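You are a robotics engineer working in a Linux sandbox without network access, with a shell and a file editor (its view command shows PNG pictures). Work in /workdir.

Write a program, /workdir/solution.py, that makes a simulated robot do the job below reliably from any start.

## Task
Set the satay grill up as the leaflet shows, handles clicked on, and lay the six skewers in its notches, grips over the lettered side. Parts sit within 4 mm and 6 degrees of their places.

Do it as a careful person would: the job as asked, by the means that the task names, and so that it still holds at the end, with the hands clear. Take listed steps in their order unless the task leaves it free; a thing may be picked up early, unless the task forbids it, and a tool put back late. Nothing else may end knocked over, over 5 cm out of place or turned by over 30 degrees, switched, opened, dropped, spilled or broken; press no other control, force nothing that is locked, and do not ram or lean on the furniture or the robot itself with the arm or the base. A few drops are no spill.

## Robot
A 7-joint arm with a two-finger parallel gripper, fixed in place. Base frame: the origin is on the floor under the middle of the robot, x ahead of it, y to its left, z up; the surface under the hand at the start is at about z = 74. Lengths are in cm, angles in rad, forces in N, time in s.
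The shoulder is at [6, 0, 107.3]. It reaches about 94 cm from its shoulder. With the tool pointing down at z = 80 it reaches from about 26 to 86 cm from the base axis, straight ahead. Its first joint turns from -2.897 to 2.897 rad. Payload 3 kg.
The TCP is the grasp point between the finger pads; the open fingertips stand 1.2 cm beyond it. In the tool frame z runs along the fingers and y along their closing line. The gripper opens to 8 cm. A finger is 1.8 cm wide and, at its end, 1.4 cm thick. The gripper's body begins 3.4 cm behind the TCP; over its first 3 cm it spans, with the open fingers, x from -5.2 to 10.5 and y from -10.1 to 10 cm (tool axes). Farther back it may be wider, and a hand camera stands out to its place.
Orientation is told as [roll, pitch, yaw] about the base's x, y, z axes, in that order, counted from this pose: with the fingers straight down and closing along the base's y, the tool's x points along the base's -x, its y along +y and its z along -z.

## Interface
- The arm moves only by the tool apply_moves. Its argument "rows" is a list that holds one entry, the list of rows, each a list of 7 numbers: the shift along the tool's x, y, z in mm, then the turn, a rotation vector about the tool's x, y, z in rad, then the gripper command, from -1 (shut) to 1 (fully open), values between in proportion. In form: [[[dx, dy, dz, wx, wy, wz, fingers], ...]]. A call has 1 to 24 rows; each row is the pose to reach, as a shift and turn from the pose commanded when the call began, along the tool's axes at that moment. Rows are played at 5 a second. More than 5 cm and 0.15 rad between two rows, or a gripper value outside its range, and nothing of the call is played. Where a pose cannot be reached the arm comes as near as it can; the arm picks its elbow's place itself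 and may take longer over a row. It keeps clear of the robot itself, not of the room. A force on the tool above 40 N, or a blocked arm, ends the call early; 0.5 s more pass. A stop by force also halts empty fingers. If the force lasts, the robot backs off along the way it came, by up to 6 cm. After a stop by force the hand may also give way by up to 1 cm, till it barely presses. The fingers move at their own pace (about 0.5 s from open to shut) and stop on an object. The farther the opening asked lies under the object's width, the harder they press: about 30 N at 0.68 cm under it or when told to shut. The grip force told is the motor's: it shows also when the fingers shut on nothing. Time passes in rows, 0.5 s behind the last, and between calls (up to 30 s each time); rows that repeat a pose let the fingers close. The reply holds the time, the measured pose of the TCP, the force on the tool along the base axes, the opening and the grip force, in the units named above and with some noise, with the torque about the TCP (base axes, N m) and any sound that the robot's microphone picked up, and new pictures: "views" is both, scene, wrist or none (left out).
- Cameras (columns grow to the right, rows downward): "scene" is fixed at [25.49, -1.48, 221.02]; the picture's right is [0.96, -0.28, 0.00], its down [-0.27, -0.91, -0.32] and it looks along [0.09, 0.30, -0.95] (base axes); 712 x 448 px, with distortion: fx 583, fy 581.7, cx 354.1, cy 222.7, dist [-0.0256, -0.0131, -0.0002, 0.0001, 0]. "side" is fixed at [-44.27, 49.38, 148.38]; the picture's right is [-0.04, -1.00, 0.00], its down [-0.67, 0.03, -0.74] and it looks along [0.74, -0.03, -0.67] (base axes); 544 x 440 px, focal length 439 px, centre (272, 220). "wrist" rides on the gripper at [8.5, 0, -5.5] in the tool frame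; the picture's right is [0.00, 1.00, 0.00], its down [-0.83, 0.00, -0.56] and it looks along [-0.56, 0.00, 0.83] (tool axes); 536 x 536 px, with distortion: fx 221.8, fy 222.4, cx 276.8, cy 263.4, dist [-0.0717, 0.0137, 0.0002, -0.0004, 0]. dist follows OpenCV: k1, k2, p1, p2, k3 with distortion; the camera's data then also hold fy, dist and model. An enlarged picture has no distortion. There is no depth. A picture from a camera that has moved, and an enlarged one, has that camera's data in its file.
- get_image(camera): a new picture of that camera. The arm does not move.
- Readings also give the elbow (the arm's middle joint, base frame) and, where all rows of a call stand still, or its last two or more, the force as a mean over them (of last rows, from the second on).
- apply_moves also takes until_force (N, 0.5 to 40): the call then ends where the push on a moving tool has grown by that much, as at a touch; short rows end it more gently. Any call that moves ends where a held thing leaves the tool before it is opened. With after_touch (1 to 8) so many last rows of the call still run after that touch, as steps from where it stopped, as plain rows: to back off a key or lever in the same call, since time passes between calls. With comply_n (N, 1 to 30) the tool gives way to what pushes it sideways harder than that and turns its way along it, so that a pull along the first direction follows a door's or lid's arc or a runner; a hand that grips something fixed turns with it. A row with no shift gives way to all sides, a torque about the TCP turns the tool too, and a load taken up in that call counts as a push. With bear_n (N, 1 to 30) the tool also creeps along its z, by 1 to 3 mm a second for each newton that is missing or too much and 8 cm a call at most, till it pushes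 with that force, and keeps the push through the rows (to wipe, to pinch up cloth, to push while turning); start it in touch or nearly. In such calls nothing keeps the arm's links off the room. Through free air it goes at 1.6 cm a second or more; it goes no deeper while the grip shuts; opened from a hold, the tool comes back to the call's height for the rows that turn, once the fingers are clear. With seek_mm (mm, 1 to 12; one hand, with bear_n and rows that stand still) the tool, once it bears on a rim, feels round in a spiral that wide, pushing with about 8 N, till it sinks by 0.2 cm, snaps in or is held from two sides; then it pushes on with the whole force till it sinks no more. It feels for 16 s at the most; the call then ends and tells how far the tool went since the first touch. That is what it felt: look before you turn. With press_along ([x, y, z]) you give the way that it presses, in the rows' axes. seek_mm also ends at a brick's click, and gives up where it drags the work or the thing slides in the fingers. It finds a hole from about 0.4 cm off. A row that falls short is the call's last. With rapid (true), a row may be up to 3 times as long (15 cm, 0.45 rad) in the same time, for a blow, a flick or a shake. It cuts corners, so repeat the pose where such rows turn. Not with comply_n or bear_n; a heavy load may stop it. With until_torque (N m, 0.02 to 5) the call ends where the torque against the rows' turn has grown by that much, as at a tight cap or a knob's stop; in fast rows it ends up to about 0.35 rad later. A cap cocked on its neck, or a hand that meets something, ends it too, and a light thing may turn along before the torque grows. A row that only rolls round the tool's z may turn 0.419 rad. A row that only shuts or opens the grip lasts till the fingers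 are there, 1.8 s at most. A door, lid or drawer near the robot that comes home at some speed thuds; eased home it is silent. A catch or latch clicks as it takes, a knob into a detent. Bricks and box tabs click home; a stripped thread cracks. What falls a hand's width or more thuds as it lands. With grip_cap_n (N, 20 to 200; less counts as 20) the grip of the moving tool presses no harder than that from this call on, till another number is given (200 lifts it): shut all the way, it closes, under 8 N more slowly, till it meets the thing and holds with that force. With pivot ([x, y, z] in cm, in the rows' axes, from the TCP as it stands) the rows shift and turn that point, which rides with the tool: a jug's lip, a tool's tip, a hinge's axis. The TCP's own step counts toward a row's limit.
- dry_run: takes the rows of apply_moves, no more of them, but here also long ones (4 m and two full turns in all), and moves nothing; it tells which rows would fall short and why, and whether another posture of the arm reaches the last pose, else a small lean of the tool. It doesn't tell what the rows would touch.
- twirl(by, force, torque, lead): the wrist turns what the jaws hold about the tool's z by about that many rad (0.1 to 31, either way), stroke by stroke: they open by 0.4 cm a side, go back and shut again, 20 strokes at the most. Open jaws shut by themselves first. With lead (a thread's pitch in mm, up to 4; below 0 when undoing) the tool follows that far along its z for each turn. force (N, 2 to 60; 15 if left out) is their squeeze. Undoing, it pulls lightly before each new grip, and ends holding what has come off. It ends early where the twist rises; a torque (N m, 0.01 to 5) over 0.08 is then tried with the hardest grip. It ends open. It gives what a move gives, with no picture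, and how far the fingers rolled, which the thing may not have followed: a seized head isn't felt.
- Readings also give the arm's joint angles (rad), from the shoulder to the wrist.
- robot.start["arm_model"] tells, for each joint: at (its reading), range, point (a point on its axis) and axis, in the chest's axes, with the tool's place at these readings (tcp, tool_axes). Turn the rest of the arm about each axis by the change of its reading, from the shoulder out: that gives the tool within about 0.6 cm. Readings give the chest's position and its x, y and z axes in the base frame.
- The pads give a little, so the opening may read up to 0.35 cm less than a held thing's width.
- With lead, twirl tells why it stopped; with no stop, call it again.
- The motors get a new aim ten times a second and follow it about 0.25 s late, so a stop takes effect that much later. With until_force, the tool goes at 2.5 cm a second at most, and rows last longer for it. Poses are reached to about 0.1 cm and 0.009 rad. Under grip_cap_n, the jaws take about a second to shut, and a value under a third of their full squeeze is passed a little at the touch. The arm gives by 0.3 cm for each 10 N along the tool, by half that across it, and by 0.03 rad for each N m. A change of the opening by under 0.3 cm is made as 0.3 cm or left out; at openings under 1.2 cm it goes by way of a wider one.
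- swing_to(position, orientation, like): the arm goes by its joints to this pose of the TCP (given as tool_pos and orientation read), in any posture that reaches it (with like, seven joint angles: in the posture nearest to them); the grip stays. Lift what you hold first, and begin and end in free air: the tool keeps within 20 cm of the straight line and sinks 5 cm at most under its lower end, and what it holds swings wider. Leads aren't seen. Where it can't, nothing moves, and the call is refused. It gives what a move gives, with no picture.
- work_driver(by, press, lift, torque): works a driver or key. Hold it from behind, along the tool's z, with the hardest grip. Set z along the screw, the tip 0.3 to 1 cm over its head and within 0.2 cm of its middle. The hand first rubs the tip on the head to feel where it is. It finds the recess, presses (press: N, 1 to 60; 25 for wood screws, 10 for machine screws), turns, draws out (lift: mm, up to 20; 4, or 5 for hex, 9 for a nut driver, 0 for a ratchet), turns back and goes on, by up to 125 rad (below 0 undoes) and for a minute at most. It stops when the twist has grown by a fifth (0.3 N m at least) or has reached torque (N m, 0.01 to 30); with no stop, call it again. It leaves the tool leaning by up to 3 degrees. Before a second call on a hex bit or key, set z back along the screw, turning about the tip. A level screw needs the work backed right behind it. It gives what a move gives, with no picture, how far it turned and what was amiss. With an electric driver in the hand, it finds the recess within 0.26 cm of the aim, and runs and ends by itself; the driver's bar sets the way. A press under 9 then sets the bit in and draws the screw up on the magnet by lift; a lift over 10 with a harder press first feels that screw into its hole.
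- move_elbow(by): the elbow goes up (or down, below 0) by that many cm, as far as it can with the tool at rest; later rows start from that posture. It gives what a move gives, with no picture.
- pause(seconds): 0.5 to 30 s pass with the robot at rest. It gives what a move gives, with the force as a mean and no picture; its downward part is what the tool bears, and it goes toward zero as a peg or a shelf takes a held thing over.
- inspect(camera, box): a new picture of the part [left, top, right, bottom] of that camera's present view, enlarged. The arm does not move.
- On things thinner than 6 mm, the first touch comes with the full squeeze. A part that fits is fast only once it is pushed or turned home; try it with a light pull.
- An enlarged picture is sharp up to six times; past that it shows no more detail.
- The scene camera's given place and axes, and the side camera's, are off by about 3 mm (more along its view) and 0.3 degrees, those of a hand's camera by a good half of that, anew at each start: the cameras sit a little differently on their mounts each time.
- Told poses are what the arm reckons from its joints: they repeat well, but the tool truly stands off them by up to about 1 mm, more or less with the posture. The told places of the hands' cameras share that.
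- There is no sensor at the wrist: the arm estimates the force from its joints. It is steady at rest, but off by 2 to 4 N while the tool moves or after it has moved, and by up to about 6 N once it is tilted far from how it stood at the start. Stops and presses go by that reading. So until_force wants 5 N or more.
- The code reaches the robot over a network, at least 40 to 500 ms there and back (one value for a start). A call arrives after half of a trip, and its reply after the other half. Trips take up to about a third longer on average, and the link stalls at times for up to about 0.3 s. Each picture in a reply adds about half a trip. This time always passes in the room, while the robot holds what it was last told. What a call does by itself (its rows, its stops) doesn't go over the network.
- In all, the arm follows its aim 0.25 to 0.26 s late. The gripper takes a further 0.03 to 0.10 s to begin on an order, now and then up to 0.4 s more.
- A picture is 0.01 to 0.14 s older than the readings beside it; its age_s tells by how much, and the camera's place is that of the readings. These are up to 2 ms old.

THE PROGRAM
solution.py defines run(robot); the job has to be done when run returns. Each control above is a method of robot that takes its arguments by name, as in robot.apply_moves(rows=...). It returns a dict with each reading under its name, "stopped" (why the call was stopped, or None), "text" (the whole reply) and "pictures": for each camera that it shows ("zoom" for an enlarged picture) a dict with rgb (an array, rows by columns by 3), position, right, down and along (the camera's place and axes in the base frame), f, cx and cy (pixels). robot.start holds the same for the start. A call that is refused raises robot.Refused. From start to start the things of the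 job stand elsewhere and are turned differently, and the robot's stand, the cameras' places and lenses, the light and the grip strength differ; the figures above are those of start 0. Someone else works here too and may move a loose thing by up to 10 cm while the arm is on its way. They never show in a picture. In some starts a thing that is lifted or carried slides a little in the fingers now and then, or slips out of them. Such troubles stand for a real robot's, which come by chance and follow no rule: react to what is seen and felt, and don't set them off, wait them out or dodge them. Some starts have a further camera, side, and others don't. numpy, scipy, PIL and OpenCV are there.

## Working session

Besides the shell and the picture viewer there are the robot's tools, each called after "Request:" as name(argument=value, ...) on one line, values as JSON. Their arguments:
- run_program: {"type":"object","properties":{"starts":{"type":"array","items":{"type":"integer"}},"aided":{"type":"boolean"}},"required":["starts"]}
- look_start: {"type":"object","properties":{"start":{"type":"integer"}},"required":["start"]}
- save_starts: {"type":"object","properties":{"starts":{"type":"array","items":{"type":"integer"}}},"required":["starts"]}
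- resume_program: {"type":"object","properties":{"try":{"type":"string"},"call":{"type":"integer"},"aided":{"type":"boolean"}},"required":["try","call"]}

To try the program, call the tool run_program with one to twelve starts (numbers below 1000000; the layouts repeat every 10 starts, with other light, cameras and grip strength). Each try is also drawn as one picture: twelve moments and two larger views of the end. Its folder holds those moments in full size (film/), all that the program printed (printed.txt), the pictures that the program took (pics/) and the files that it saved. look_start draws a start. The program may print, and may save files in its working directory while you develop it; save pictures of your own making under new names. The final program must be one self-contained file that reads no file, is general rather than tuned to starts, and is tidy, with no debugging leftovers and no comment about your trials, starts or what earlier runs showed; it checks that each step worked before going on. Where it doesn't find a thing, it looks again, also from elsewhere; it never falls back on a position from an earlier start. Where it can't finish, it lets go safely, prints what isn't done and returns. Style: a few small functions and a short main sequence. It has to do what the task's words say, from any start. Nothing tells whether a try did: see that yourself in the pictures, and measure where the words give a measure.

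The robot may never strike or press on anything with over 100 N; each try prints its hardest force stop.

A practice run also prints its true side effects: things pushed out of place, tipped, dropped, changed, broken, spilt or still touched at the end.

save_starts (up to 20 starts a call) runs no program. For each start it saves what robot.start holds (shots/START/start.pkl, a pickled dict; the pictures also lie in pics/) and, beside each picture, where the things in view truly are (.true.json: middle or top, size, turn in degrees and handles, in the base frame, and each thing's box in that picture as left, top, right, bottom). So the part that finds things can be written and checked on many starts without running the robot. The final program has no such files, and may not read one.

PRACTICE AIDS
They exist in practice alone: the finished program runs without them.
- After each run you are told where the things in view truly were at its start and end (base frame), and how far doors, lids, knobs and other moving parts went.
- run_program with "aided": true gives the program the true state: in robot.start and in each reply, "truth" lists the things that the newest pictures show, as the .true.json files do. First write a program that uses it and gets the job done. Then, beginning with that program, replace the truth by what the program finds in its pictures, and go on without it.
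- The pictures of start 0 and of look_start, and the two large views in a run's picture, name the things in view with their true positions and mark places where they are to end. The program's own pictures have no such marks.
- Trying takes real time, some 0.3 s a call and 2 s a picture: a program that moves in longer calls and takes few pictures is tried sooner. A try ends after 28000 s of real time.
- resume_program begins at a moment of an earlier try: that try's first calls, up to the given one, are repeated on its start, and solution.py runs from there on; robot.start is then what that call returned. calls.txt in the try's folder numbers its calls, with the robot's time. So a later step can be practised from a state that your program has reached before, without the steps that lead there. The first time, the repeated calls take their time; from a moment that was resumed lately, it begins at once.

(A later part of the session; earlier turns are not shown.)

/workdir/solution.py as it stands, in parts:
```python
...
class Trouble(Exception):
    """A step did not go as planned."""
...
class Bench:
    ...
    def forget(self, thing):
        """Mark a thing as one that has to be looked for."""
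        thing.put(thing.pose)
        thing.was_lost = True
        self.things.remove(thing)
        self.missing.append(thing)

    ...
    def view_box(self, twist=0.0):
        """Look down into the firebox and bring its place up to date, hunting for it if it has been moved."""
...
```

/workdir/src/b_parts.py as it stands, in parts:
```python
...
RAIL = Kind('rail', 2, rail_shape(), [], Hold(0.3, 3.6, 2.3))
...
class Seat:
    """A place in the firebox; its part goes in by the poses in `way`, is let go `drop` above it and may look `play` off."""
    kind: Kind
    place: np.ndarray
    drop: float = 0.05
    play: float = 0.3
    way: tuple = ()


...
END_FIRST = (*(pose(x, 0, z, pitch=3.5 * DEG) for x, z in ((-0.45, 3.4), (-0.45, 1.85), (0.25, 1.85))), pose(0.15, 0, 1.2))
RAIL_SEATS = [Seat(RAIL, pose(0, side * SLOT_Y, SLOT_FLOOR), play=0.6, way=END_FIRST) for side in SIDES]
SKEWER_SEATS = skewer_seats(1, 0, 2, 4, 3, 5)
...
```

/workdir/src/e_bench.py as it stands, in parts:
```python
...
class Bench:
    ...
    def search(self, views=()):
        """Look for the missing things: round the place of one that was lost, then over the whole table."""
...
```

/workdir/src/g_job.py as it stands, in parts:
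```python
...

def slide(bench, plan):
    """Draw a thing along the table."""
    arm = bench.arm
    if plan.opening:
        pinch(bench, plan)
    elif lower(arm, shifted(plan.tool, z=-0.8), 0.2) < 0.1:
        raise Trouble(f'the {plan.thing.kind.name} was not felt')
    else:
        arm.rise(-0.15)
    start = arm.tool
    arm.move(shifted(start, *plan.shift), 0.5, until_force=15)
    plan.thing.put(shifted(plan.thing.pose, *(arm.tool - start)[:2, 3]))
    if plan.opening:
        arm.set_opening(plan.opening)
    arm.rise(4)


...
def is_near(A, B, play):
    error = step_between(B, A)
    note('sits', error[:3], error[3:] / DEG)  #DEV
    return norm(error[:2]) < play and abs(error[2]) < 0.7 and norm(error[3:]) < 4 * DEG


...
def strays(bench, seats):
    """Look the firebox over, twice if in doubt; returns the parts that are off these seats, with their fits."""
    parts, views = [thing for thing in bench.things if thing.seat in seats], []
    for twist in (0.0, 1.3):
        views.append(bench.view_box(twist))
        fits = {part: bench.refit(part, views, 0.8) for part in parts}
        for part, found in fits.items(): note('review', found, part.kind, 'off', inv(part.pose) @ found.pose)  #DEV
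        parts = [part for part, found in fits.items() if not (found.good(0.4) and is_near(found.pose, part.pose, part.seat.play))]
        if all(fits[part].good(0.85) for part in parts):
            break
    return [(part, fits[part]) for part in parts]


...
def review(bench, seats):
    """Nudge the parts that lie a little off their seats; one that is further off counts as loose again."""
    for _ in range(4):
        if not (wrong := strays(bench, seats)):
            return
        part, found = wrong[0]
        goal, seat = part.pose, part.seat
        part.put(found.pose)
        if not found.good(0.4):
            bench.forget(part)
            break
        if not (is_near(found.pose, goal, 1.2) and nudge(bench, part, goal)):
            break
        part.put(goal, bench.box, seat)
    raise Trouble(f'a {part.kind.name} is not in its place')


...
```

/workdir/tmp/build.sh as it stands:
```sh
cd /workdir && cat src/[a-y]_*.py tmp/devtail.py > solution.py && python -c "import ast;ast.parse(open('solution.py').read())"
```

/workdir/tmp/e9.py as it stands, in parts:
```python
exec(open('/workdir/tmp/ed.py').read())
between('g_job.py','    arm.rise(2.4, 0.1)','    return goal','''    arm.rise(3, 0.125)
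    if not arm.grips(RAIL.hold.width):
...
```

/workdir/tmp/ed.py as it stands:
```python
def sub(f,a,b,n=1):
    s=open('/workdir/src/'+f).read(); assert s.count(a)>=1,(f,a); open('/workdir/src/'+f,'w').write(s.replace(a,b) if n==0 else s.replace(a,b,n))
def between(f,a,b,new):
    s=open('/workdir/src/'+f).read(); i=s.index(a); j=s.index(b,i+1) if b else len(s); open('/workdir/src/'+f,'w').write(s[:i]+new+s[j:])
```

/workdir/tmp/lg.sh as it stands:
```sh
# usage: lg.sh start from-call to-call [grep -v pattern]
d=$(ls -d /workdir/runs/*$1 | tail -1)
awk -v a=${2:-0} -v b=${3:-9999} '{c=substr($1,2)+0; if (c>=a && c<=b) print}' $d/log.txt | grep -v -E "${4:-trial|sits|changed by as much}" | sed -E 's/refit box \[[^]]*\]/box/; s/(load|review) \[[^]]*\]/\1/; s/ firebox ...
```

```bash
cd /workdir; W=230 sh tmp/lg.sh 059_start135 0 100000 | grep -E "rail|TROUBLE|DROP" | sed -n 1,60p
```

```text
[23] finds rail stand [(np.float64(0.88), 0.86, 659), (np.float64(0.6), 0.48, 276), (np.float64(0.52), 0.44, 272), (np.float64(0.46), 0.57, 194), (np.float64(0.45), 0.77, 230), (np.float64(0.44), 0.7, 238)]
[23] seen [35.09 31.31 74.07 136.48 0.05 0.03] s=0.86 n=659 rail stand
[214] PLAN rail stand [35.09 31.31 74.07 136.48 0.05 0.03] grip [8. 0. 1.9 -90. 0. 0.] 3.600 [-13.5 16.09]
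[217] locate [35.14 31.37 74.09 136.51 0.22 0.04] s=0.98 n=100 rail stand
[219] locate [35.17 31.37 74.1 136.41 0.34 0.03] s=0.94 n=65 rail stand
[222] pinch rail stand 0.092 1.940 32.900
[226] PLAN rail [20.08 45.84 74.6 136.41 0.34 0.03] grip [0. 0. 3.5 0. 0. 0.] 1.900 None
[229] locate [21.59 47.39 74.1 136.66 0.22 0.06] s=0.99 n=158 rail stand
[229] locate [20.06 45.77 74.6 136.64 0.23 0.07] s=0.94 n=431 err=[0.1 0. 0.1 -0.4] rail
[231] locate [21.63 47.42 74.12 136.6 0.05 0.12] s=0.99 n=106 rail stand
[231] locate [20.07 45.79 74.62 136.64 0.06 0.11] s=0.99 n=393 err=[0.1 0. 0.1 -0.4] rail
[234] pinch rail 0.021 0.290 32.700
[238] load s=0.98 n=234 err=[0. 0. 0.1 0.6] rail moved [0. -0.03 0. 0.06 0.01 0.01]
[240] load s=0.98 n=232 err=[0. 0. 0.1 0.1] rail moved [0.01 -0.01 0. 0.1 0.01 0.01]
[252] load s=0.99 n=238 err=[0. 0. 0.2 0.2] rail moved [-0.01 0.04 0. -0.05 0.01 -0.01]
[257] review s=0.96 n=392 err=[0. 0. 0. 0.2] rail off [0.14 0.09 0. 0.02 0. -0.02]
[257] PLAN rail [23.14 49.02 74.61 136.6 0.05 0.12] grip [0. 0. 3.5 0. 0. 0.] 1.900 None
[260] locate [21.65 47.38 74.11 136.67 0. 0.08] s=0.99 n=167 rail stand
[260] locate [23.13 48.95 74.61 136.64 0. 0.1] s=0.98 n=397 err=[0.1 0. 0.1 0.6] rail
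[262] locate [21.61 47.35 74.11 136.75 -0.1 -0.02] s=1.00 n=141 rail stand
[262] locate [23.1 48.96 74.61 136.61 -0.07 0.01] s=0.98 n=394 err=[0. 0. 0.1 0.6] rail
[268] pinch rail -0.030 0.290 33.300
[270] FORCED DROP rail [26.92 49.51 82.67 -68.76 0.19 -179.92]
[271] TROUBLE the arm was stopped on its way (None)
[278] finds rail []
[278] RUMMAGED [26.08 49.59 75.25 116.25 5.07 -2.29] s=0.86 n=1256 err=[0.2 0.1 0. 0.2] tilt=5 rail
[278] RUMMAGED [27.93 49.65 75.41 116.87 2.02 -15.93] s=0.46 n=640 fallen rail
[278] resting [26.07 49.59 75.25 116.27 5.06 -2.17] s=0.86 n=1263 err=[0.2 0.1 0. 0.3] tilt=5 rail
[278] PLAN rail [26.07 49.59 75.25 116.27 5.06 -2.17] grip [0. 0. 4.8 0. 0. 0.] 0.000 [-1.37 3.76]
[281] locate [26.09 49.62 75.25 116.15 5.04 -2.12] s=0.98 n=457 err=[0.2 0.1 0. 0.2] tilt=5 rail
[283] locate [26.09 49.59 75.25 116.17 5.05 -2.06] s=0.98 n=419 err=[0.2 0.1 0. 0.2] tilt=5 rail
[288] PLAN rail [24.67 53.29 75.25 116.17 5.05 -2.06] grip [0. 0. 3.5 0. 0. 0.] 1.900 None
[291] locate [24.56 52.9 75.27 115.67 5.04 -2.05] s=0.89 n=453 err=[-1. 0.1 0.2 0.7] tilt=5 rail
[293] locate [24.63 52.81 75.28 115.6 5.03 -2.] s=0.94 n=414 err=[-0.8 0.1 0.2 0.6] tilt=5 rail
[296] pinch rail -0.024 0.290 33.200
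[300] load s=0.93 n=229 err=[-1. 0. 0.3 0.1] tilt=1 rail moved [0. -0.01 0. -0.05 0. 0.01]
[302] load s=0.94 n=233 err=[-1. 0. 0.3 0.3] tilt=1 rail moved [0.02 0.05 0. 0.21 0.01 -0.01]
[316] load s=0.86 n=231 err=[-1.2 0. 0.1 -0.1] tilt=10 rail moved [0. -0.06 0. -0.38 0.01 0.05]
[321] review s=0.90 n=379 err=[-0.1 0.3 0. 0.3] rail off [0.14 -0.26 0. 0.06 -0.01 0.05]
[321] review s=0.47 n=401 err=[-1.8 1.1 1.2 0.9] tilt=18 rail off [-0.18 -1.01 0. 1.69 0. 0.]
[323] review s=0.42 n=793 err=[-1.5 0.2 1.2 -0.5] tilt=18 rail off [-0.45 -0.18 0. 0.4 -0.01 0.]
[326] locate [21.65 47.37 74.12 136.68 0.04 0.07] s=0.99 n=177 rail stand
[328] locate [21.65 47.4 74.11 136.61 0.07 0.24] s=0.90 n=128 rail stand
[331] pinch rail stand 0.031 1.940 33.100
[384] FORCED DROP shrimp skewer [60.44 14.88 88.67 -72.04 0.05 179.94]
[385] TROUBLE the arm was stopped on its way (None)
[448] TROUBLE a shrimp skewer is not in its place
[507] TROUBLE a shrimp skewer is not in its place
[534] TROUBLE a shrimp skewer is not in its place
[561] TROUBLE a shrimp skewer is not in its place
[588] TROUBLE a shrimp skewer is not in its place
[616] TROUBLE a shrimp skewer is not in its place
[638] TROUBLE a shrimp skewer is not in its place
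[638] END worst 22.44 rail0 [-1.8 0.2 -1.6] a-1 t18; vege-7 [0.4 0.1 0.2] a-2 t3; shri-11 [0.1 0.3 0.7] a1 t9; shri-2 [-8.9 0.3 0.7] a1 t9; vege7 [-13.1 0.1 0.2] a-2 t3
```

```bash
cd /workdir; cat > tmp/t60.py <<'E'
import glob,re,collections,numpy as np
d=collections.defaultdict(list)
for f in sorted(glob.glob('runs/0[3-5]*_start*/log.txt')):
    if int(f.split('/')[1][:3]) not in (39,40,50,57,59): continue
    for l in open(f):
        m=re.search(r'review \[[^]]*\] s=([\d.]+) n=(\d+)(?: err=\[([^]]*)\])?(?: tilt=(\d+))? ([a-z ]+) off \[([^]]*)\]',l)
        if m:
            err=[float(x) for x in m.group(3).split()] if m.group(3) else None
            good = err is not None and np.hypot(err[0],err[1])<0.4 and not (m.group(4) and int(m.group(4))>6 and int(m.group(4))<170)
            d[m.group(5),good].append(float(m.group(1)))
for k,v in sorted(d.items()):
    print(k,len(v),np.round(np.percentile(v,[0,1,5,25,50,95]),2))
E
python tmp/t60.py; W=230 sh tmp/lg.sh 059_start136 0 100000 | grep -E "rail|TROUBLE|DROP" | sed -n 18,50p;  W=230 sh tmp/lg.sh 059_start137 0 100000 | grep -E "rail|TROUBLE|DROP" | sed -n 1,60p
```

```text
('grate', True) 57 [0.64 0.66 0.7  0.75 0.78 0.85]
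('log', False) 12 [0.6  0.61 0.67 0.74 0.77 0.87]
('log', True) 560 [0.5  0.56 0.66 0.81 0.88 0.96]
('rail', np.False_) 18 [0.42 0.43 0.46 0.55 0.78 0.89]
('rail', True) 151 [0.54 0.55 0.64 0.75 0.9  0.98]
('shrimp skewer', np.False_) 24 [0.73 0.73 0.74 0.79 0.84 0.96]
('shrimp skewer', True) 668 [0.73 0.79 0.86 0.92 0.94 0.97]
('vegetable skewer', np.False_) 6 [0.76 0.76 0.77 0.79 0.82 0.92]
('vegetable skewer', True) 538 [0.84 0.88 0.9  0.94 0.96 0.98]
[276] locate [14.92 46.79 74.1 132.78 -0.15 0.2] s=0.99 n=167 rail stand
[276] locate [16.6 48.19 74.59 132.73 -0.14 0.2] s=0.97 n=427 err=[0.1 -0.1 0.1 -0.3] rail
[278] locate [14.89 46.8 74.1 132.82 -0.25 0.13] s=0.96 n=141 rail stand
[278] locate [16.58 48.21 74.59 132.7 -0.23 0.14] s=0.97 n=391 err=[0. -0.1 0.1 -0.3] rail
[282] pinch rail 0.018 0.280 36.300
[284] FORCED DROP rail [20.42 48.84 82.68 -72.18 0.41 179.84]
[285] TROUBLE the arm was stopped on its way (None)
[293] finds rail []
[293] RUMMAGED [19.59 49.01 75.14 112.5 4.23 -1.22] s=0.83 n=1271 err=[0.1 0. -0.1 0.5] tilt=5 rail
[293] RUMMAGED [21.08 49.9 78.22 112.16 4.94 -0.4] s=0.52 n=783 fallen rail
[293] resting [19.58 48.99 75.24 112.06 5.02 -1.92] s=0.83 n=1272 err=[0.1 0. 0. 0.1] tilt=5 rail
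[293] PLAN rail [19.58 48.99 75.24 112.06 5.02 -1.92] grip [0. 0. 4.8 0. 0. 0.] 0.000 [-2. 3.46]
[296] locate [19.61 48.95 75.24 111.95 5.02 -1.89] s=0.99 n=458 err=[0.2 0. 0. -0.1] tilt=5 rail
[298] locate [19.61 48.96 75.24 111.97 5.02 -1.85] s=0.97 n=418 err=[0.2 0. 0. 0.] tilt=5 rail
[303] PLAN rail [17.59 52.46 75.24 111.97 5.02 -1.85] grip [0. 0. 3.5 0. 0. 0.] 1.900 None
[306] locate [17.89 52.87 75.23 111.71 5.01 -1.87] s=0.86 n=444 err=[-2.9 0. 0.1 -0.3] tilt=5 rail
[308] locate [17.86 52.91 75.23 111.71 5.02 -1.86] s=0.85 n=398 err=[-2.9 0. 0.1 -0.3] tilt=5 rail
[313] pinch rail -0.051 0.280 36.200
[317] load s=0.92 n=244 err=[-3. 0. 0.4 -0.1] tilt=1 rail moved [0. 0. 0. -0.01 0. 0.]
[319] load s=0.91 n=243 err=[-3. 0. 0.4 0.4] tilt=1 rail moved [0. -0.04 0. -0.06 0. 0.03]
[331] load s=0.90 n=245 err=[-3.2 0. -0.2 -0.6] tilt=9 rail moved [0. 0.03 0. -0.22 0.03 -0.05]
[336] review s=0.88 n=378 err=[0. 0.4 0. -0.4] rail off [0.02 -0.28 0. 0.14 0. 0.04]
[336] review s=0.49 n=410 err=[-3.5 0.9 1.4 -0.2] tilt=16 rail off [0.31 -0.82 0. 0.29 0. 0.]
[338] review s=0.51 n=792 err=[-2.9 0.2 1.4 0.1] tilt=16 rail off [-0.29 -0.18 0. 0.65 0.01 0.]
[341] locate [14.86 46.81 74.1 132.86 -0.13 0.23] s=0.91 n=177 rail stand
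[343] locate [14.87 46.85 74.09 132.72 -0.19 0.39] s=0.89 n=147 rail stand
[349] pinch rail stand -0.058 1.940 35.700
[366] FORCED DROP vegetable skewer [59.73 27.46 88.77 -73.12 0.14 -179.97]
[367] TROUBLE the arm was stopped on its way (None)
[438] FORCED DROP shrimp skewer [55.17 5.31 82.89 -179.77 -8.41 172.29]
[439] TROUBLE the arm was stopped on its way (None)
[452] TROUBLE the arm was stopped on its way (None)
[464] TROUBLE the arm was stopped on its way (None)
[24] finds rail stand [(np.float64(0.91), 0.94, 658), (np.float64(0.54), 0.0, 0), (np.float64(0.48), 0.4, 186), (np.float64(0.41), 0.0, 0), (np.float64(0.41), 0.67, 195), (np.float64(0.4), 0.16, 411)]
[24] seen [30.3 37.18 74.11 135.19 -0.03 -0.03] s=0.94 n=658 rail stand
[63] TROUBLE the arm was stopped on its way (stopped in row 3: the held thing left the tool)
[290] PLAN rail [28.75 35.62 74.61 135.19 -0.03 -0.03] grip [0. 0. 3.5 0. 0. 0.] 1.900 None
[293] locate [30.29 37.25 74.11 135.19 -0.05 -0.01] s=0.97 n=159 rail stand
[293] locate [28.74 35.67 74.61 135.1 -0.04 0.03] s=0.97 n=401 err=[0. 0. 0.1 0.1] rail
[295] locate [30.34 37.27 74.12 135.04 -0.16 0.03] s=0.97 n=108 rail stand
[295] locate [28.74 35.69 74.62 135.13 -0.14 0.07] s=0.98 n=398 err=[0. 0. 0.1 0.1] rail
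[301] pinch rail -0.021 0.280 35.200
[303] FORCED DROP rail [29.7 36.68 89.07 -63.27 0.07 179.71]
[304] TROUBLE the arm was stopped on its way (None)
[311] finds rail []
[311] RUMMAGED [32.66 39.43 74.28 135.04 0.22 -7.68] s=0.82 n=698 err=[0. 0.8 -0.2 0.] tilt=10 rail
[311] RUMMAGED [28.54 34.98 75.59 118.88 -4.41 -17.83] s=0.91 n=708 fallen rail
[311] resting [28.54 34.98 75.54 118.86 -4.34 -16.16] s=0.92 n=707 fallen rail
[311] PLAN rail stand [30.34 37.27 74.12 135.04 -0.16 0.03] grip [-8. 0. 1.9 -90. 0. 0.] 3.600 [6.5 -11.26]
[315] locate [30.33 37.24 74.13 134.68 -0.22 0.07] s=0.95 n=61 rail stand
[317] locate [30.39 37.25 74.13 134.77 -0.14 0.06] s=0.97 n=38 rail stand
[323] pinch rail stand -0.049 1.920 34.600
[327] PLAN rail [38.53 27.55 74.63 134.77 -0.14 0.06] grip [0. 0. 3.5 0. 0. 0.] 1.900 None
[330] locate [37.09 25.96 74.13 134.62 -0.12 0.06] s=0.77 n=133 rail stand
[330] locate [38.92 27.88 74.63 134.62 -0.14 0.06] s=0.79 n=396 err=[3.7 0.3 0.1 -0.4] tilt=9 rail
[332] locate [37.05 25.98 74.07 134.75 -0.05 -0.02] s=0.79 n=113 rail stand
[332] locate [38.81 27.98 74.57 134.57 -0.07 0.] s=0.87 n=366 err=[3.6 0.3 0.1 -0.4] tilt=9 rail
[338] pinch rail -0.040 0.280 34.900
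[342] load s=0.88 n=249 err=[3.6 0. 0.2 0.5] rail moved [0. -0.03 0. 0. 0.01 -0.04]
[344] load s=0.86 n=248 err=[3.5 -0.1 0.1 0.5] rail moved [0. 0.04 0. 0. 0.01 -0.05]
[356] load s=0.87 n=241 err=[3.6 0. -0.4 0.7] tilt=7 rail moved [0. 0. 0. 0.14 -0.01 -0.01]
[361] review s=0.79 n=400 err=[3.9 0.2 1.4 1.5] tilt=17 rail off [-0.17 -0.2 0. 1.83 0. 0.02]
[361] PLAN fallen rail [28.54 34.98 75.54 118.86 -4.34 -16.16] grip [0. 0. 1.15 0. 0. 0.] 5.200 None
[364] locate [28.06 35.38 75.52 115.97 -5.15 -15.92] s=0.28 n=221 fallen rail
[364] TROUBLE the fallen rail is not where it was
[371] finds fallen rail []
[371] RUMMAGED [36.34 23.09 75.32 116.41 -4.14 22.24] s=0.51 n=1081 err=[1.4 2.1 2. 0.4] tilt=95 rail
[371] RUMMAGED [31.98 27.42 75.63 115.85 -6.46 -7.61] s=0.76 n=747 fallen rail
[371] resting [31.99 27.42 75.62 115.85 -6.49 -7.43] s=0.76 n=743 fallen rail
[371] PLAN fallen rail [31.99 27.42 75.62 115.85 -6.49 -7.43] grip [0. 0. 1.15 0. 0. 0.] 5.200 None
[374] locate [31.93 27.52 75.64 115.75 -6.55 -7.41] s=0.79 n=236 fallen rail
[376] locate [31.94 27.55 75.63 115.76 -6.59 -7.42] s=0.79 n=226 fallen rail
[379] pinch fallen rail -0.046 3.560 34.400
[383] load s=0.98 n=146 fallen rail moved [0.06 0.01 0. 0.14 -0.1 0.02]
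[384] locate [37.28 26.4 74.08 133.38 -0.17 -0.03] s=0.98 n=52 rail stand
[392] TROUBLE the fallen rail did not come upright
[401] PLAN fallen rail [31.94 27.55 75.63 115.76 -6.59 -7.42] grip [0. 0. 1.15 0. 0. 0.] 5.200 None
[404] locate [32.54 27.4 75.65 113.56 -6.87 -7.17] s=0.17 n=233 fallen rail
[404] TROUBLE the fallen rail is not where it was
[411] finds fallen rail []
[411] RUMMAGED [39.61 18.68 74.07 -43.96 1.31 8.85] s=0.53 n=1113 err=[-13.7 -15.5 75.8 52.] tilt=90 rail
[411] RUMMAGED [43.03 39.27 85.77 131.28 7.09 -7.39] s=0.52 n=505 fallen rail
[419] finds fallen rail []
[430] finds fallen rail []
[430] TROUBLE no rail was found
[437] finds fallen rail []
[437] RUMMAGED [34.62 20.82 73.86 135.17 0.35 22.71] s=0.64 n=1299 err=[-12.1 -10.3 75.6 51.2] tilt=90 rail
[437] RUMMAGED [45.52 37.39 85.81 133.52 5.15 -7.35] s=0.54 n=526 fallen rail
[445] finds fallen rail []
[455] finds fallen rail []
[455] TROUBLE no rail was found
[462] finds fallen rail []
[462] RUMMAGED [40.27 17.99 74.04 -43.84 1.33 8.02] s=0.54 n=1111 err=[-14.3 -16.2 75.7 52.2] tilt=90 rail
```

```bash
cd /workdir; cat src/c_seeing.py | sed -n 1,400p
```

```text
# ---------------------------------------------------------------- pictures

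def ramp(value, low, high):
    return np.clip((value - low) / (high - low), 0, 1)


def likeness(material, colour):
    """How well colours (log brightness, log red/green, log green/blue) suit a material, 0 to 1."""
    _, red, yellow = np.moveaxis(colour, -1, 0)
    if material == 'teal':
        return ramp(-red, 0.06, 0.2) * ramp(yellow, 0.5, 0.3)
    if material == 'brown':
        return ramp(red - 0.5 * yellow, 0.06, 0.14)
    if material == 'bamboo':
        return ramp(yellow - 0.7 * red, 0.08, 0.2) * ramp(red, -0.1, 0)
    if material == 'wood':
        return ramp(red, 0.05, 0.12) * ramp(yellow, 0.11, 0.2)
    if material == 'green':
        return ramp(-red, 0.08, 0.2) * ramp(yellow, 0.25, 0.45)
    if material == 'orange':
        return ramp(red, 0.1, 0.2) * ramp(yellow, 0.15, 0.3) * ramp(yellow - 2.5 * red, 0.1, -0.1)
    if material == 'food':
        return ramp(np.hypot(red, yellow), 0.18, 0.32)
    return ramp(np.hypot(red, yellow), 0.2, 0.1)


@dataclass
class Camera:
    """What has been learnt about a camera: the error of its told pose, and its colour cast."""
    mount: np.ndarray = field(default_factory=lambda: np.eye(4))
    greys: list = field(default_factory=list)

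    @property
    def cast(self):
        return np.r_[0, np.median(self.greys[:7], axis=0)]


class View:
    """A picture with its geometry; `hidden` lists (shape, pose) of what rides in front of the lens."""

    def __init__(self, picture, camera, hidden=()):
        self.picture, self.camera, self.hidden = picture, camera, list(hidden)
        axes = np.column_stack([picture['right'], picture['down'], picture['along']])
        self.told = step_pose(np.r_[picture['position'], Rotation.from_matrix(axes).as_rotvec()])
        rgb = picture['rgb'].astype(np.float32) + 4
        red, green, blue = cv2.split(np.log(cv2.GaussianBlur(rgb, (0, 0), 0.8)))
        self.image = cv2.merge([np.log(cv2.GaussianBlur(rgb.mean(axis=2), (0, 0), 0.6)), red - green, green - blue])
        camera.greys.append(np.percentile(self.image[::4, ::4, 1:], 20, axis=(0, 1)))

    @property
    def frame(self):
        return self.told @ self.camera.mount

    @property
    def eye(self):
        return self.frame[:3, 3]

    def project(self, points):
        """Pixel positions; far outside the picture for points that the lens does not take in."""
        local = apply(inv(self.frame), points)
        depth = np.maximum(local[..., 2], 1e-3)
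        x, y = np.clip(local[..., 0] / depth, -2, 2), np.clip(local[..., 1] / depth, -2, 2)
        k1, k2, p1, p2, k3 = self.picture.get('dist', np.zeros(5))
        r2 = x * x + y * y
        gain = 1 + r2 * (k1 + r2 * (k2 + r2 * k3))
        u = self.picture['f'] * (x * gain + 2 * p1 * x * y + p2 * (r2 + 2 * x * x)) + self.picture['cx']
        v = self.picture.get('fy', self.picture['f']) * (y * gain + p1 * (r2 + 2 * y * y) + 2 * p2 * x * y) + self.picture['cy']
        return np.where(((r2 < 3.5) & (depth > 1))[..., None], np.stack([u, v], -1) - 0.5, -1000.0)

    def sees(self, points, margin=3):
        pixel = self.project(points)
        return ((pixel > margin) & (pixel < np.array(self.image.shape[1::-1]) - 1 - margin)).all(axis=-1)

    def clear_to(self, point, others):
        """Whether nothing that is known stands between the lens and a point."""
        return all(shape.entries(T, self.eye, [point]).min() > 1 for shape, T in [*self.hidden, *others])

    def colours(self, points):
        """The colours at a two-dimensional array of points."""
        pixel = self.project(points).astype(np.float32)
        return cv2.remap(self.image, pixel, None, cv2.INTER_LINEAR, borderMode=cv2.BORDER_REPLICATE) - self.camera.cast


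# ---------------------------------------------------------------- spotting things

CELL = 0.4


class Chart:
    """A view redrawn as seen from straight above, over a square about a centre."""

    def __init__(self, view, centre, half):
        self.view, self.layers = view, {}
        steps = np.arange(-half, half, CELL)
        self.grid = np.stack([*np.meshgrid(centre[0] + steps, centre[1] + steps), np.full((len(steps),) * 2, centre[2])], -1)

    def layer(self, material, z):
        """How much each cell at that height looks like the material."""
        if (material, z) not in self.layers:
            points = self.grid + [0, 0, z]
            colour = self.view.colours(points).astype(np.float32)
            window = np.ones((int((13 if material == 'black' else 6.2) / CELL) | 1,) * 2)
            darkness = cv2.morphologyEx(colour[..., 0], cv2.MORPH_BLACKHAT, window)
            if material == 'ink':
                suits = ramp(darkness, 0.1, 0.35)
            elif material == 'white':
                backdrop = colour[..., 0] + darkness
                suits = ramp(backdrop - cv2.blur(backdrop, window.shape), 0, 0.05)
            elif material == 'black':
                suits = ramp(darkness, 0.4, 0.85) * ramp(np.hypot(colour[..., 1], colour[..., 2]), 0.3, 0.18)
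            elif material == 'brown':
                suits = ramp(darkness, 0.15, 0.35) * likeness('brown', colour)
            else:
                suits = likeness(material, colour)
            self.layers[material, z] = (suits * self.view.sees(points)).astype(np.float32)
        return self.layers[material, z]

    def spot(self, kind, least=0.3):
        """The places that look like this kind of thing, as (score, pose), best first."""
        best, best_yaw = np.zeros((2, *self.grid.shape[:2]))
        turns = int(kind.period * min(np.ptp(kind.shape.corners[:, :2], axis=0).max(), 22) / 1.4)
        for yaw in np.arange(turns) * kind.period / turns:
            scores = [cv2.filter2D(self.layer(patch.material, patch.z), -1, stencil(patch, yaw))
                      for patch in kind.patches]
            score = np.prod(np.maximum(scores, 0.03), axis=0) ** (1 / len(scores))
            best_yaw[score > best], best = yaw, np.maximum(best, score)
        peaks = np.nonzero((best > least) & (best == ndimage.maximum_filter(best, int(4 / CELL))))
        spots = [(score, pose(*point + [0, 0, kind.rest], yaw))
                 for score, point, yaw in zip(best[peaks], self.grid[peaks], best_yaw[peaks])]
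        return sorted(spots, key=lambda spot: -spot[0])


@lru_cache(2048)
def stencil(patch, yaw):
    """The filter that takes the mean inside a turned patch less the mean outside it."""
    size = max(np.hypot(max(np.abs(span(x))), max(np.abs(span(y)))) for x, y in patch.inside + patch.outside)
    steps = CELL * np.arange(-int(size / CELL) - 1, int(size / CELL) + 2)
    turned = (steps[None] + 1j * steps[:, None]) * np.exp(-1j * yaw)

    def within(value, extent):
        low, high = span(extent)
        return ramp(np.minimum(value - low, high - value), -CELL / 2, CELL / 2)

    def mean(rectangles):
        cover = sum(within(turned.real, x) * within(turned.imag, y) for x, y in rectangles)
        return cover / max(np.sum(cover), 1)

    return (mean(patch.inside) - 1.8 * mean(patch.outside)).astype(np.float32)


# ---------------------------------------------------------------- fitting shapes to edges

NOISE, FAINT = 4, 0.07


def edge_candidates(view, shape, T, reach, others):
    """For each outline point: how a step of the part or camera moves it, and the edges found across it."""
    point, along, out, material = shape.outline(T, view.eye, [*view.hidden, *others])
    seen = view.sees(point, 6)
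    point, along, out, material = point[seen], along[seen], out[seen], material[seen]
    if len(point) == 0:
        return np.zeros((0, 12)), np.zeros((0, 41)), np.zeros((0, 41)), np.zeros(0)
    pixel = 0.02 / norm(view.project(point + 0.02 * out) - view.project(point), axis=1)
    stride = np.maximum(0.7 * pixel, reach / 20)[:, None]
    offset = stride * np.arange(-23, 24)
    line = point[:, None] + offset[..., None] * out[:, None]
    taps = np.array([view.colours(line + k * along[:, None]) for k in (-0.24, -0.12, 0, 0.12, 0.24)])
    colour = taps.mean(axis=0)
    change, noise = (norm((c[:, 2:] - c[:, :-2]) * [1, 1.2, 1], axis=2) for c in (colour, (taps[:2] - taps[3:]).sum(axis=0) / 4))
    before, middle, after = change[:, 1:-3], change[:, 2:-2], change[:, 3:-1]
    peak = (middle >= before) & (middle > after)
    offset = offset[:, 3:-3] + peak * stride * 0.5 * (after - before) / np.maximum(2 * middle - before - after, 1e-6)
    faint = np.clip(NOISE * np.median(noise, axis=1, keepdims=True), FAINT, 0.25)
    strength = peak * middle ** 2 / (middle ** 2 + faint ** 2)
    for name in set(material):
        own = colour[material == name]
        strength[material == name] *= np.maximum(*(edge_likeness(name, own[:, k:k - 6], own[:, 6:]) for k in (0, 1)))
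    levers = []
    for frame, sign in ((T, 1), (view.frame, -1)):
        normal = sign * out @ frame[:3, :3]
        levers += [normal, np.cross(apply(inv(frame), point), normal)]
    return np.hstack(levers), offset, strength, pixel


def edge_likeness(material, inside, outside):
    """How well the colours on the two sides of an edge suit the material, 0 to 1."""
    brighter = ramp(outside[..., 0] - inside[..., 0], 0.05, 0.35)
    if material in ('steel', 'sheet', 'paper', 'white'):
        return 1
    if material == 'black':
        return brighter * (0.4 + 0.6 * likeness('plain', inside))
    if material == 'charcoal':
        return (0.7 + 0.3 * brighter) * (0.3 + 0.7 * likeness('plain', inside))
    if material == 'crease':
        return 0.3 + 0.7 * likeness('plain', inside) * likeness('plain', outside)
    return likeness(material, inside) * (1 - 0.7 * likeness(material, outside))


def vote(lever, offset, strength, slack, reach):
    """The step within reach that brings the most outline points onto edges, found by sampling round the best so far."""
    dice = np.random.default_rng(0).normal(size=(6, 500, 6))
    stride, rows = (offset[:, -1] - offset[:, 0]) / 40, np.arange(len(lever))
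    spread = np.minimum(slack, 0.5 * reach / np.sqrt((lever ** 2).mean(axis=0) + 1e-9))
    merit = ndimage.gaussian_filter1d(ndimage.maximum_filter1d(strength, 3), 1.2, mode='constant')
    best = np.zeros((1, 6))
    for throw, width in zip(dice, (1, 0.7, 0.5, 0.3, 0.2, 0.1)):
        steps = np.vstack([best, np.resize(best, throw.shape) + throw * spread * width])
        columns = np.clip(np.round(steps @ lever.T / stride).astype(int) + 20, 0, 40)
        score = merit[rows, columns].mean(axis=1) - 0.008 * ((steps / slack) ** 2).sum(axis=1)
        best = steps[np.argsort(-score)[:25]]
    return best[0]


@dataclass
class Fit:
    pose: np.ndarray
    support: float
    points: int

    def good(self, support=0.5, points=20):
        return self.support >= support and self.points >= points

    def merit(self, enough=300):
        return self.support ** 2 * min(self.points, enough)


def fit(shape, guess, views, slack, reach=0.6, others=(), mount_slack=(1e-6,) * 6):
    """Move a shape from the guess onto the pictures' edges.

    The slack says how far each of the six freedoms (in the shape's axes) is likely to be off.
    With mount_slack the camera's mount is corrected along with it.
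    """
    T, camera = guess, views[0].camera
    mount = camera.mount
    stiffness = 1 / np.r_[slack, mount_slack] ** 2
    for reach in (reach, reach / 2, min(reach / 4, 0.2)):
        found = [edge_candidates(view, shape, T, reach, others) for view in views]
        lever, offset, strength, pixel = (np.concatenate(column) for column in zip(*found))
        if len(pixel) < 8:
            return Fit(guess, 0.0, len(pixel))
        drift = np.r_[step_between(guess, T), step_between(mount, camera.mount)]
        step, rows = np.zeros(12), np.arange(len(pixel))
        if T is guess:
            step[:6] = vote(lever[:, :6], offset, strength, slack, reach)
        for share in (0.25, 0.2, 0.15, 0.15):
            window = np.hypot(share * reach, 1.2 * pixel)
            score = strength * np.exp(-0.5 * ((offset - (lever @ step)[:, None]) / window[:, None]) ** 2)
            best = score.argmax(axis=1)
            weight = score[rows, best] / (pixel ** 2 + 0.06 ** 2) * min(1, 40 * len(views) / len(pixel))
            step = np.linalg.solve((lever.T * weight) @ lever + np.diag(stiffness),
                                   lever.T @ (weight * offset[rows, best]) - stiffness * drift)
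        T = T @ step_pose(step[:6])
        camera.mount = camera.mount @ step_pose(step[6:])
    near = np.abs(offset - (lever @ step)[:, None]) < (1.2 * pixel + 0.04)[:, None]
    return Fit(T, float(ramp((strength * near).max(axis=1), 0.15, 0.45).mean()), len(pixel))


def fit_sparingly(shape, guess, views, trials, others):
    """Fit with each (slack, reach) in turn; a freer fit counts only where it is clearly better."""
    best = None
    for slack, reach in trials:
        found = fit(shape, guess, views, slack, reach, others)
        note('   trial', found)  #DEV
        if not best or found.good(max(best.support + 0.18, 0.5), 0.7 * best.points):
            best = found
        if best.good(0.82):
            break
    return best
```

```bash
cd /workdir; cat tmp/endstats.py | head -40; python tmp/endstats.py 050 057 059 2>&1 | tail -30; cat > tmp/t61.py <<'E'
import glob,re,collections,numpy as np
rows=[]
for f in sorted(glob.glob('runs/0[3-5]*_start*/log.txt')):
    if int(f.split('/')[1][:3]) not in (50,57,59): continue
    for l in open(f):
        m=re.search(r'review \[[^]]*\] s=([\d.]+) n=(\d+)(?: err=\[([^]]*)\])?(?: tilt=(\d+))? log off \[([^]]*)\]',l)
        if m and m.group(3):
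            err=[float(x) for x in m.group(3).split()]; off=[float(x) for x in m.group(5).split()]
            rows.append((np.hypot(*off[:2]),np.hypot(*err[:2]),off[0],off[1],err[0],err[1]))
r=np.array(rows); print(len(r)); print(np.round(np.percentile(r[:,0],[50,75,90,95,98,99,100]),2)); print(np.round(np.percentile(r[:,1],[50,75,90,95,98,99,100]),2))
print(np.round(r[np.argsort(-r[:,0])[:20]],2))
E
python tmp/t61.py
```

```text
import sys,json,glob
src=open('/workdir/solution.py').read() if len(sys.argv)<2 or True else ''
exec(open('/workdir/src/a_geometry.py').read()+open('/workdir/src/b_parts.py').read())
exec(open('/workdir/tmp/devtail.py').read().split('def note(')[0])
res={}
for run in sys.argv[1:]:
  for d in sorted(glob.glob(f'/workdir/runs/{run}_start*')):
    try: L=[json.loads(l) for l in open(d+'/truths.txt')]
    except Exception: continue
    if 'END worst' not in open(d+'/log.txt').read(): continue
    tr=[]
    for c,T in L[::-1][:6]:
        pass
    tr=L[-1][1]
    B=[true_pose(t)[1] for t in tr if 'firebox' in t['name']]
    if not B: continue
    B=B[0]
    sk=[(true_pose(t)) for t in tr if 'skewer' in t['name']]
    if sk and np.mean([np.sin(heading(T)-heading(B)) for k,T in sk])<0: B=B@pose(yaw=PI)
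    row=[]
    for i,seat in enumerate(SEATS):
        P=seat.place.copy()
        if seat.kind is LOG: P[0, 3] = np.sign(P[0, 3]) * (9.3 if abs(P[0, 3]) > 6 else 3.9)
        c=[(T,t) for t in tr for k,T in [true_pose(t)] if k is seat.kind]
        if not c: continue
        T,t=min(c,key=lambda p:distance(p[0],B@P))
        e=(inv(B)@T)[:3,3]-P[:3,3]; a=((heading(T)-heading(B@P))/DEG+seat.kind.period/DEG/2)%(seat.kind.period/DEG)-seat.kind.period/DEG/2
        if norm(e)<1: res.setdefault(f'{i} {seat.kind.name[:6]} {P[0,3]:.0f},{P[1,3]:.0f}',[]).append([*e,a])
for k,v in res.items():
    v=np.array(v); print(k,len(v),'mean',v.mean(0).round(2),'sd',v.std(0).round(2),'max',np.abs(v).max(0).round(2))
0 handle -16,0 34 mean [-0.03  0.05  0.05 -0.32] sd [0.04 0.08 0.   0.72] max [0.12 0.15 0.05 1.  ]
1 handle 16,0 34 mean [ 0.05 -0.02  0.05 -0.15] sd [0.04 0.1  0.   0.65] max [0.12 0.21 0.05 1.  ]
2 grate 0,0 34 mean [ 0.02  0.01 -0.05 -0.18] sd [0.07 0.04 0.   0.38] max [0.14 0.1  0.05 1.  ]
3 log -9,0 34 mean [-0.07  0.01 -0.   -0.47] sd [0.07 0.1  0.   0.92] max [0.21 0.32 0.   3.  ]
4 log 9,0 34 mean [ 0.04 -0.01 -0.   -0.06] sd [0.05 0.08 0.   0.8 ] max [0.18 0.18 0.   2.  ]
5 log -4,0 34 mean [ 0.03  0.01 -0.    0.09] sd [0.12 0.07 0.   0.51] max [0.36 0.14 0.   2.  ]
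6 log 4,0 34 mean [-0.06 -0.02 -0.   -0.06] sd [0.09 0.08 0.   0.64] max [0.24 0.18 0.   2.  ]
7 rail 0,-6 32 mean [ 0.01  0.02  0.   -0.06] sd [0.1  0.05 0.   0.35] max [0.2  0.11 0.   1.  ]
8 rail 0,6 31 mean [ 0.05 -0.    0.   -0.03] sd [0.13 0.04 0.   0.18] max [0.26 0.11 0.   1.  ]
9 vegeta -7,0 31 mean [ 0.02  0.06 -0.04 -0.16] sd [0.09 0.1  0.05 0.57] max [0.36 0.33 0.25 2.  ]
10 shrimp -11,0 31 mean [ 0.02  0.05 -0.03 -0.06] sd [0.06 0.1  0.12 0.56] max [0.18 0.27 0.65 1.  ]
11 shrimp -2,0 29 mean [ 0.01  0.04 -0.05 -0.28] sd [0.06 0.08 0.   0.52] max [0.11 0.18 0.05 1.  ]
12 vegeta 7,0 29 mean [-0.01  0.05 -0.05 -0.14] sd [0.09 0.09 0.   0.51] max [0.22 0.24 0.05 1.  ]
13 shrimp 2,0 30 mean [ 0.01  0.03 -0.05 -0.1 ] sd [0.06 0.08 0.   0.4 ] max [0.14 0.17 0.05 1.  ]
14 shrimp 11,0 26 mean [ 0.    0.03 -0.05 -0.23] sd [0.07 0.11 0.   0.5 ] max [0.14 0.29 0.05 1.  ]
342
[0.08 0.11 0.14 0.18 0.22 0.25 0.44]
[0.1  0.1  0.14 0.14 0.22 0.22 0.22]
[[ 0.44  0.1   0.43  0.07  0.   -0.1 ]
 [ 0.43  0.1   0.41  0.13  0.   -0.1 ]
 [ 0.25  0.1  -0.08 -0.24  0.    0.1 ]
 [ 0.25  0.1  -0.08 -0.24  0.    0.1 ]
 [ 0.25  0.    0.    0.25  0.    0.  ]
 [ 0.25  0.    0.    0.25  0.    0.  ]
 [ 0.23  0.    0.06  0.22  0.    0.  ]
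 [ 0.22  0.    0.05  0.21  0.    0.  ]
 [ 0.2   0.    0.17  0.11  0.    0.  ]
 [ 0.2   0.    0.17  0.1   0.    0.  ]
 [ 0.19  0.14 -0.19  0.04 -0.1   0.1 ]
 [ 0.19  0.1  -0.19  0.03  0.    0.1 ]
 [ 0.19  0.1  -0.19  0.03  0.    0.1 ]
 [ 0.19  0.1   0.01  0.19  0.   -0.1 ]
 [ 0.18  0.    0.18 -0.03  0.    0.  ]
 [ 0.18  0.1   0.01  0.18  0.   -0.1 ]
 [ 0.18  0.1   0.16 -0.08 -0.1   0.  ]
 [ 0.18  0.1   0.17 -0.05 -0.1   0.  ]
 [ 0.18  0.1   0.05  0.17  0.1   0.  ]
 [ 0.18  0.2   0.05  0.17  0.2   0.  ]]
```

```bash
cd /workdir; cat > tmp/t62.py <<'E'
import glob,re,collections,numpy as np
for f in sorted(glob.glob('runs/0[3-5]*_start*/log.txt')):
    if int(f.split('/')[1][:3]) not in (50,57,58,59): continue
    out=[]
    for l in open(f):
        m=re.search(r'^\[(\d+).*review \[[^]]*\] s=([\d.]+) n=(\d+)(?: err=\[([^]]*)\])?(?: tilt=(\d+))? rail off \[([^]]*)\]',l)
        if m:
            err=[float(x) for x in m.group(4).split()] if m.group(4) else [9,9]
            out.append(f"{m.group(1)}:{m.group(2)}/{m.group(3)}" + ('' if np.hypot(*err[:2])<0.45 else f'!{err[0]},{err[1]},t{m.group(5)}'))
    if out: print(f.split('/')[1], ' '.join(out))
E
python tmp/t62.py; sed -n 1,60p tmp/dev.py
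```

```text
050_start102 296:0.91/441 329:0.61/399 329:0.91/378
050_start104 231:0.84/378 277:0.60/399 277:0.82/378
050_start105 285:0.86/378 318:0.70/399 318:0.90/392
050_start106 365:0.91/378 398:0.71/399 398:0.91/378
050_start107 253:0.95/391 303:0.80/399 303:0.95/390
050_start108 280:0.94/393 328:0.70/399 328:0.96/393
050_start109 279:0.75/399 306:0.95/441 306:0.72/399
050_start110 269:0.93/390 303:0.68/398 303:0.79/330
050_start111 276:0.82/378 308:0.54/399 308:0.93/396
050_start112 310:0.85/378 344:0.54/399 344:0.82/378
050_start113 257:0.89/378 287:0.59/399 287:0.96/391
050_start95 272:0.98/393 307:0.76/399 307:0.96/393
057_start114 250:0.91/378 295:0.70/398 295:0.90/440
057_start115 267:0.96/393 299:0.78/399 299:0.95/392
057_start116 334:0.89/378 368:0.77/398 368:0.85/378
057_start117 279:0.92/378 327:0.72/399 327:0.92/378
057_start118 259:0.94/392 308:0.73/398 308:0.96/391
057_start119 282:0.68/399 315:0.97/390 315:0.75/399
057_start120 265:0.89/378 298:0.71/398 298:0.90/378
057_start121 268:0.92/391 304:0.57/399 304:0.91/392
057_start122 297:0.97/392 332:0.64/398 332:0.95/392
057_start123 257:0.98/392 292:0.72/398 292:0.98/393
057_start124 241:0.78/378 290:0.64/399 290:0.79/378
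057_start95 275:0.95/440 310:0.85/399 310:0.97/391
058_start20 75:0.95/440
058_start21 110:0.93/378
058_start22 93:0.93/378
058_start24 78:0.97/393 125:0.74/398 125:0.89/379
058_start25 90:0.88/377 124:0.61/398 124:0.88/378
058_start26 73:0.98/440
058_start27 74:0.88/378!-1.0,0.9,t4 89:0.88/375!-1.4,0.9,t16
058_start28 78:0.87/376!-0.3,-0.9,t4 94:0.92/390 142:0.49/398!-3.2,-0.6,t16 142:0.93/391 144:0.45/792!-3.2,0.0,t16
058_start29 60:0.67/399 115:0.66/399 115:0.91/378
059_start130 291:0.90/390 324:0.73/399 324:0.86/378
059_start131 289:0.94/441 324:0.80/398 324:0.94/442
059_start132 312:0.76/378 345:0.67/399 345:0.81/378
059_start133 293:0.86/378 341:0.93/393 341:0.75/399
059_start134 241:0.97/393
059_start135 257:0.96/392 321:0.90/379 321:0.47/401!-1.8,1.1,t18 323:0.42/793!-1.5,0.2,t18
059_start136 273:0.89/378 336:0.88/378 336:0.49/410!-3.5,0.9,t16 338:0.51/792!-2.9,0.2,t16
059_start137 361:0.79/400!3.9,0.2,t17
059_start138 262:0.89/392 337:0.91/390 337:0.54/398
059_start139 318:0.73/399 353:0.99/394 353:0.75/399
import sys,json,pickle,glob,time
for _f in sorted(glob.glob('/workdir/src/[a-y]_*.py')): exec(compile(open(_f).read(),_f,'exec'))
np.set_printoptions(precision=2,suppress=True,linewidth=170)
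def toolpose(pos,ori):
    T=np.eye(4); T[:3,:3]=Rotation.from_euler('xyz',ori).as_matrix()@np.diag([-1.,1,-1]); T[:3,3]=pos; return T
def oldview(run,name,cam,opening=8.0):
    d=pickle.load(open(f'/workdir/runs/{run}/{name}.pkl','rb'))
    return View(d['pic'],cam,[(hand_shape(opening),toolpose(d['tool_pos'],d['orientation']))])
def six(T):
    r=Rotation.from_matrix(T[:3,:3]).as_euler('xyz',degrees=True); return np.r_[T[:3,3],r[::-1]]
def draw(view,items,scale=1,others=(),gamma=0.7):
    im=(255*(view.picture['rgb'][:,:,::-1]/255.)**gamma).astype(np.uint8)
    im=cv2.resize(im,None,fx=scale,fy=scale,interpolation=cv2.INTER_CUBIC)
    for shape,T in items:
        P,_,_,_=shape.outline(T,view.eye,[*view.hidden,*others])
        for u,v in (view.project(P)+0.5)*scale-0.5:
            if u>-100: cv2.circle(im,(int(round(u*16)),int(round(v*16))),14,(0,0,255),-1,cv2.LINE_AA,4)
    return im
def sheet(ims,cols,out='/workdir/tmp/a.png'):
    H=max(i.shape[0] for i in ims); W=max(i.shape[1] for i in ims); rows=(len(ims)+cols-1)//cols
    M=np.zeros((rows*H,cols*W,3),np.uint8)
    for k,i in enumerate(ims): M[k//cols*H:k//cols*H+i.shape[0],k%cols*W:k%cols*W+i.shape[1]]=i
    cv2.imwrite(out,M)
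def residuals(shape,T,V,reach=0.3,sym=(1,1,0),least=12,others=()):
    R={}
    for v in V:
        lever,off,st,px=edge_candidates(v,shape,T,reach,others)
        if not len(px): continue
        P,al,out,m=shape.outline(T,v.eye,[*v.hidden,*others]); s=v.sees(P,6); P=apply(inv(T),P[s]); out=out[s]@T[:3,:3]; al=al[s]@T[:3,:3]
        b=(st*np.exp(-0.5*(off/(0.8*reach))**2)).argmax(1); r=off[np.arange(len(b)),b]; ok=st[np.arange(len(b)),b]>0.3
        core=shape.samples[np.argmin(norm(P[:,None]-shape.samples[None,:,:3],axis=2),axis=1),:3]
        for p,o,a,x in zip(core[ok],out[ok],al[ok],r[ok]):
            k=np.abs(a).argmax(); sg=np.where(np.array(sym)>0,np.sign(p),1)
            if abs(a[k])<0.99: continue
            key=('xyz'[k],)+tuple(np.round(np.delete(p*sg,k),2).tolist())
            R.setdefault(key,[]).append(np.r_[np.delete(o*sg,k),x])
    for k,v in sorted(R.items()):
        v=np.array(v)
        if len(v)>least: print('   ',k,len(v),'move',np.linalg.solve(v[:,:2].T@v[:,:2]+0.3*np.eye(2),v[:,:2].T@v[:,2]),'n',v[:,:2].mean(0),'r',v[:,2].mean().round(3))
def vortho(view,T,u,v,w,ur,vr,s=40,gamma=0.6):
    us=np.arange(ur[0],ur[1],1/s); vs=np.arange(vr[1],vr[0],-1/s); X=np.zeros((len(vs),len(us),3))+w
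    X[...,u]=us[None]; X[...,v]=vs[:,None]
    im=cv2.remap(view.picture['rgb'][:,:,::-1].copy(),view.project(apply(T,X)).astype(np.float32),None,cv2.INTER_CUBIC)
    im=(255*(im/255.)**gamma).astype(np.uint8)
    for a in range(int(np.ceil(ur[0])),int(ur[1])+1):
        if s<20 and a%5: continue
        for b in range(int(np.ceil(vr[0])),int(vr[1])+1):
          if s>=20 or b%5==0: cv2.drawMarker(im,(int(round((a-ur[0])*s)),int(round((vr[1]-b)*s))),(0,0,255),cv2.MARKER_CROSS,5)
        cv2.putText(im,str(a),(int((a-ur[0])*s)-6,12),0,0.4,(0,255,255),1)
    for b in range(int(np.ceil(vr[0])),int(vr[1])+1): cv2.putText(im,str(b),(0,int((vr[1]-b)*s)+4),0,0.4,(0,255,255),1)
    return im
def shot(s,c):
    d=pickle.load(open(f'/workdir/shots/{s}/start.pkl','rb'))
    return View(d['pictures'][c],Camera(),[(hand_shape(8.0),toolpose(d['tool_pos'],d['orientation']))])
def truth(s):
    T={}
    for c in ('scene','wrist','side'):
        for t in json.load(open(f'/workdir/shots/{s}/pics/000_{c}.true.json'))['things']: T[(t['name'],tuple(t['centre']))]=t
    return list(T.values())
def true_poses(tr):
```

```bash
cd /workdir; cp -r src old/src_v7; cat > tmp/e10.py <<'E'
exec(open('/workdir/tmp/ed.py').read())
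sub('b_parts.py', '''    """A place in the firebox; its part goes in by the poses in `way`, is let go `drop` above it and may look `play` off."""
    kind: Kind
    place: np.ndarray
    drop: float = 0.05
    play: float = 0.3
    way: tuple = ()
''', '''    """A place in the firebox; its part goes in by the poses in `way` and is let go `drop` above it.

    The part counts as seated when the share `proof` of its outline is seen no more than `play` off.
    """
    kind: Kind
    place: np.ndarray
    drop: float = 0.05
    play: float = 0.26
    proof: float = 0.4
    way: tuple = ()
''')
sub('b_parts.py', 'play=0.6, way=END_FIRST)', 'play=0.6, proof=0.55, way=END_FIRST)')
sub('g_job.py', '''    for twist in (0.0, 1.3):
        views.append(bench.view_box(twist))''', '''    for twist, margin in ((0.0, 0.3), (1.3, 0.0)):
        views.append(bench.view_box(twist))''')
sub('g_job.py', '''        parts = [part for part, found in fits.items() if not (found.good(0.4) and is_near(found.pose, part.pose, part.seat.play))]
''', '''        parts = [part for part, found in fits.items()
                 if not (found.good(part.seat.proof + margin) and is_near(found.pose, part.pose, part.seat.play))]
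''')
sub('g_job.py', '''        if not found.good(0.4):
            bench.forget(part)''', '''        if not found.good(seat.proof):
            bench.forget(part)''')
sub('g_job.py', '''            slide(bench, plan)
    raise Trouble(f'no {kind.name} could be brought within grasp')''', '''            slide(bench, plan)
            if plan.thing.kind is RAIL:  # seen edge on from the hand, its place along its length has to be found afresh
                bench.forget(plan.thing)
                bench.search()
    raise Trouble(f'no {kind.name} could be brought within grasp')''')
E
python tmp/e10.py; sh tmp/build.sh; tail -5 solution.py; grep -c x10 solution.py
```

```text
                follow(arm, [arm.tool] * 2); return False
        return follow(arm, path, **options)
    Arm.follow = dropping
def dev_dice(robot):
    return np.random.default_rng(int(robot.start['pictures']['wrist']['rgb'].sum()))
0
```

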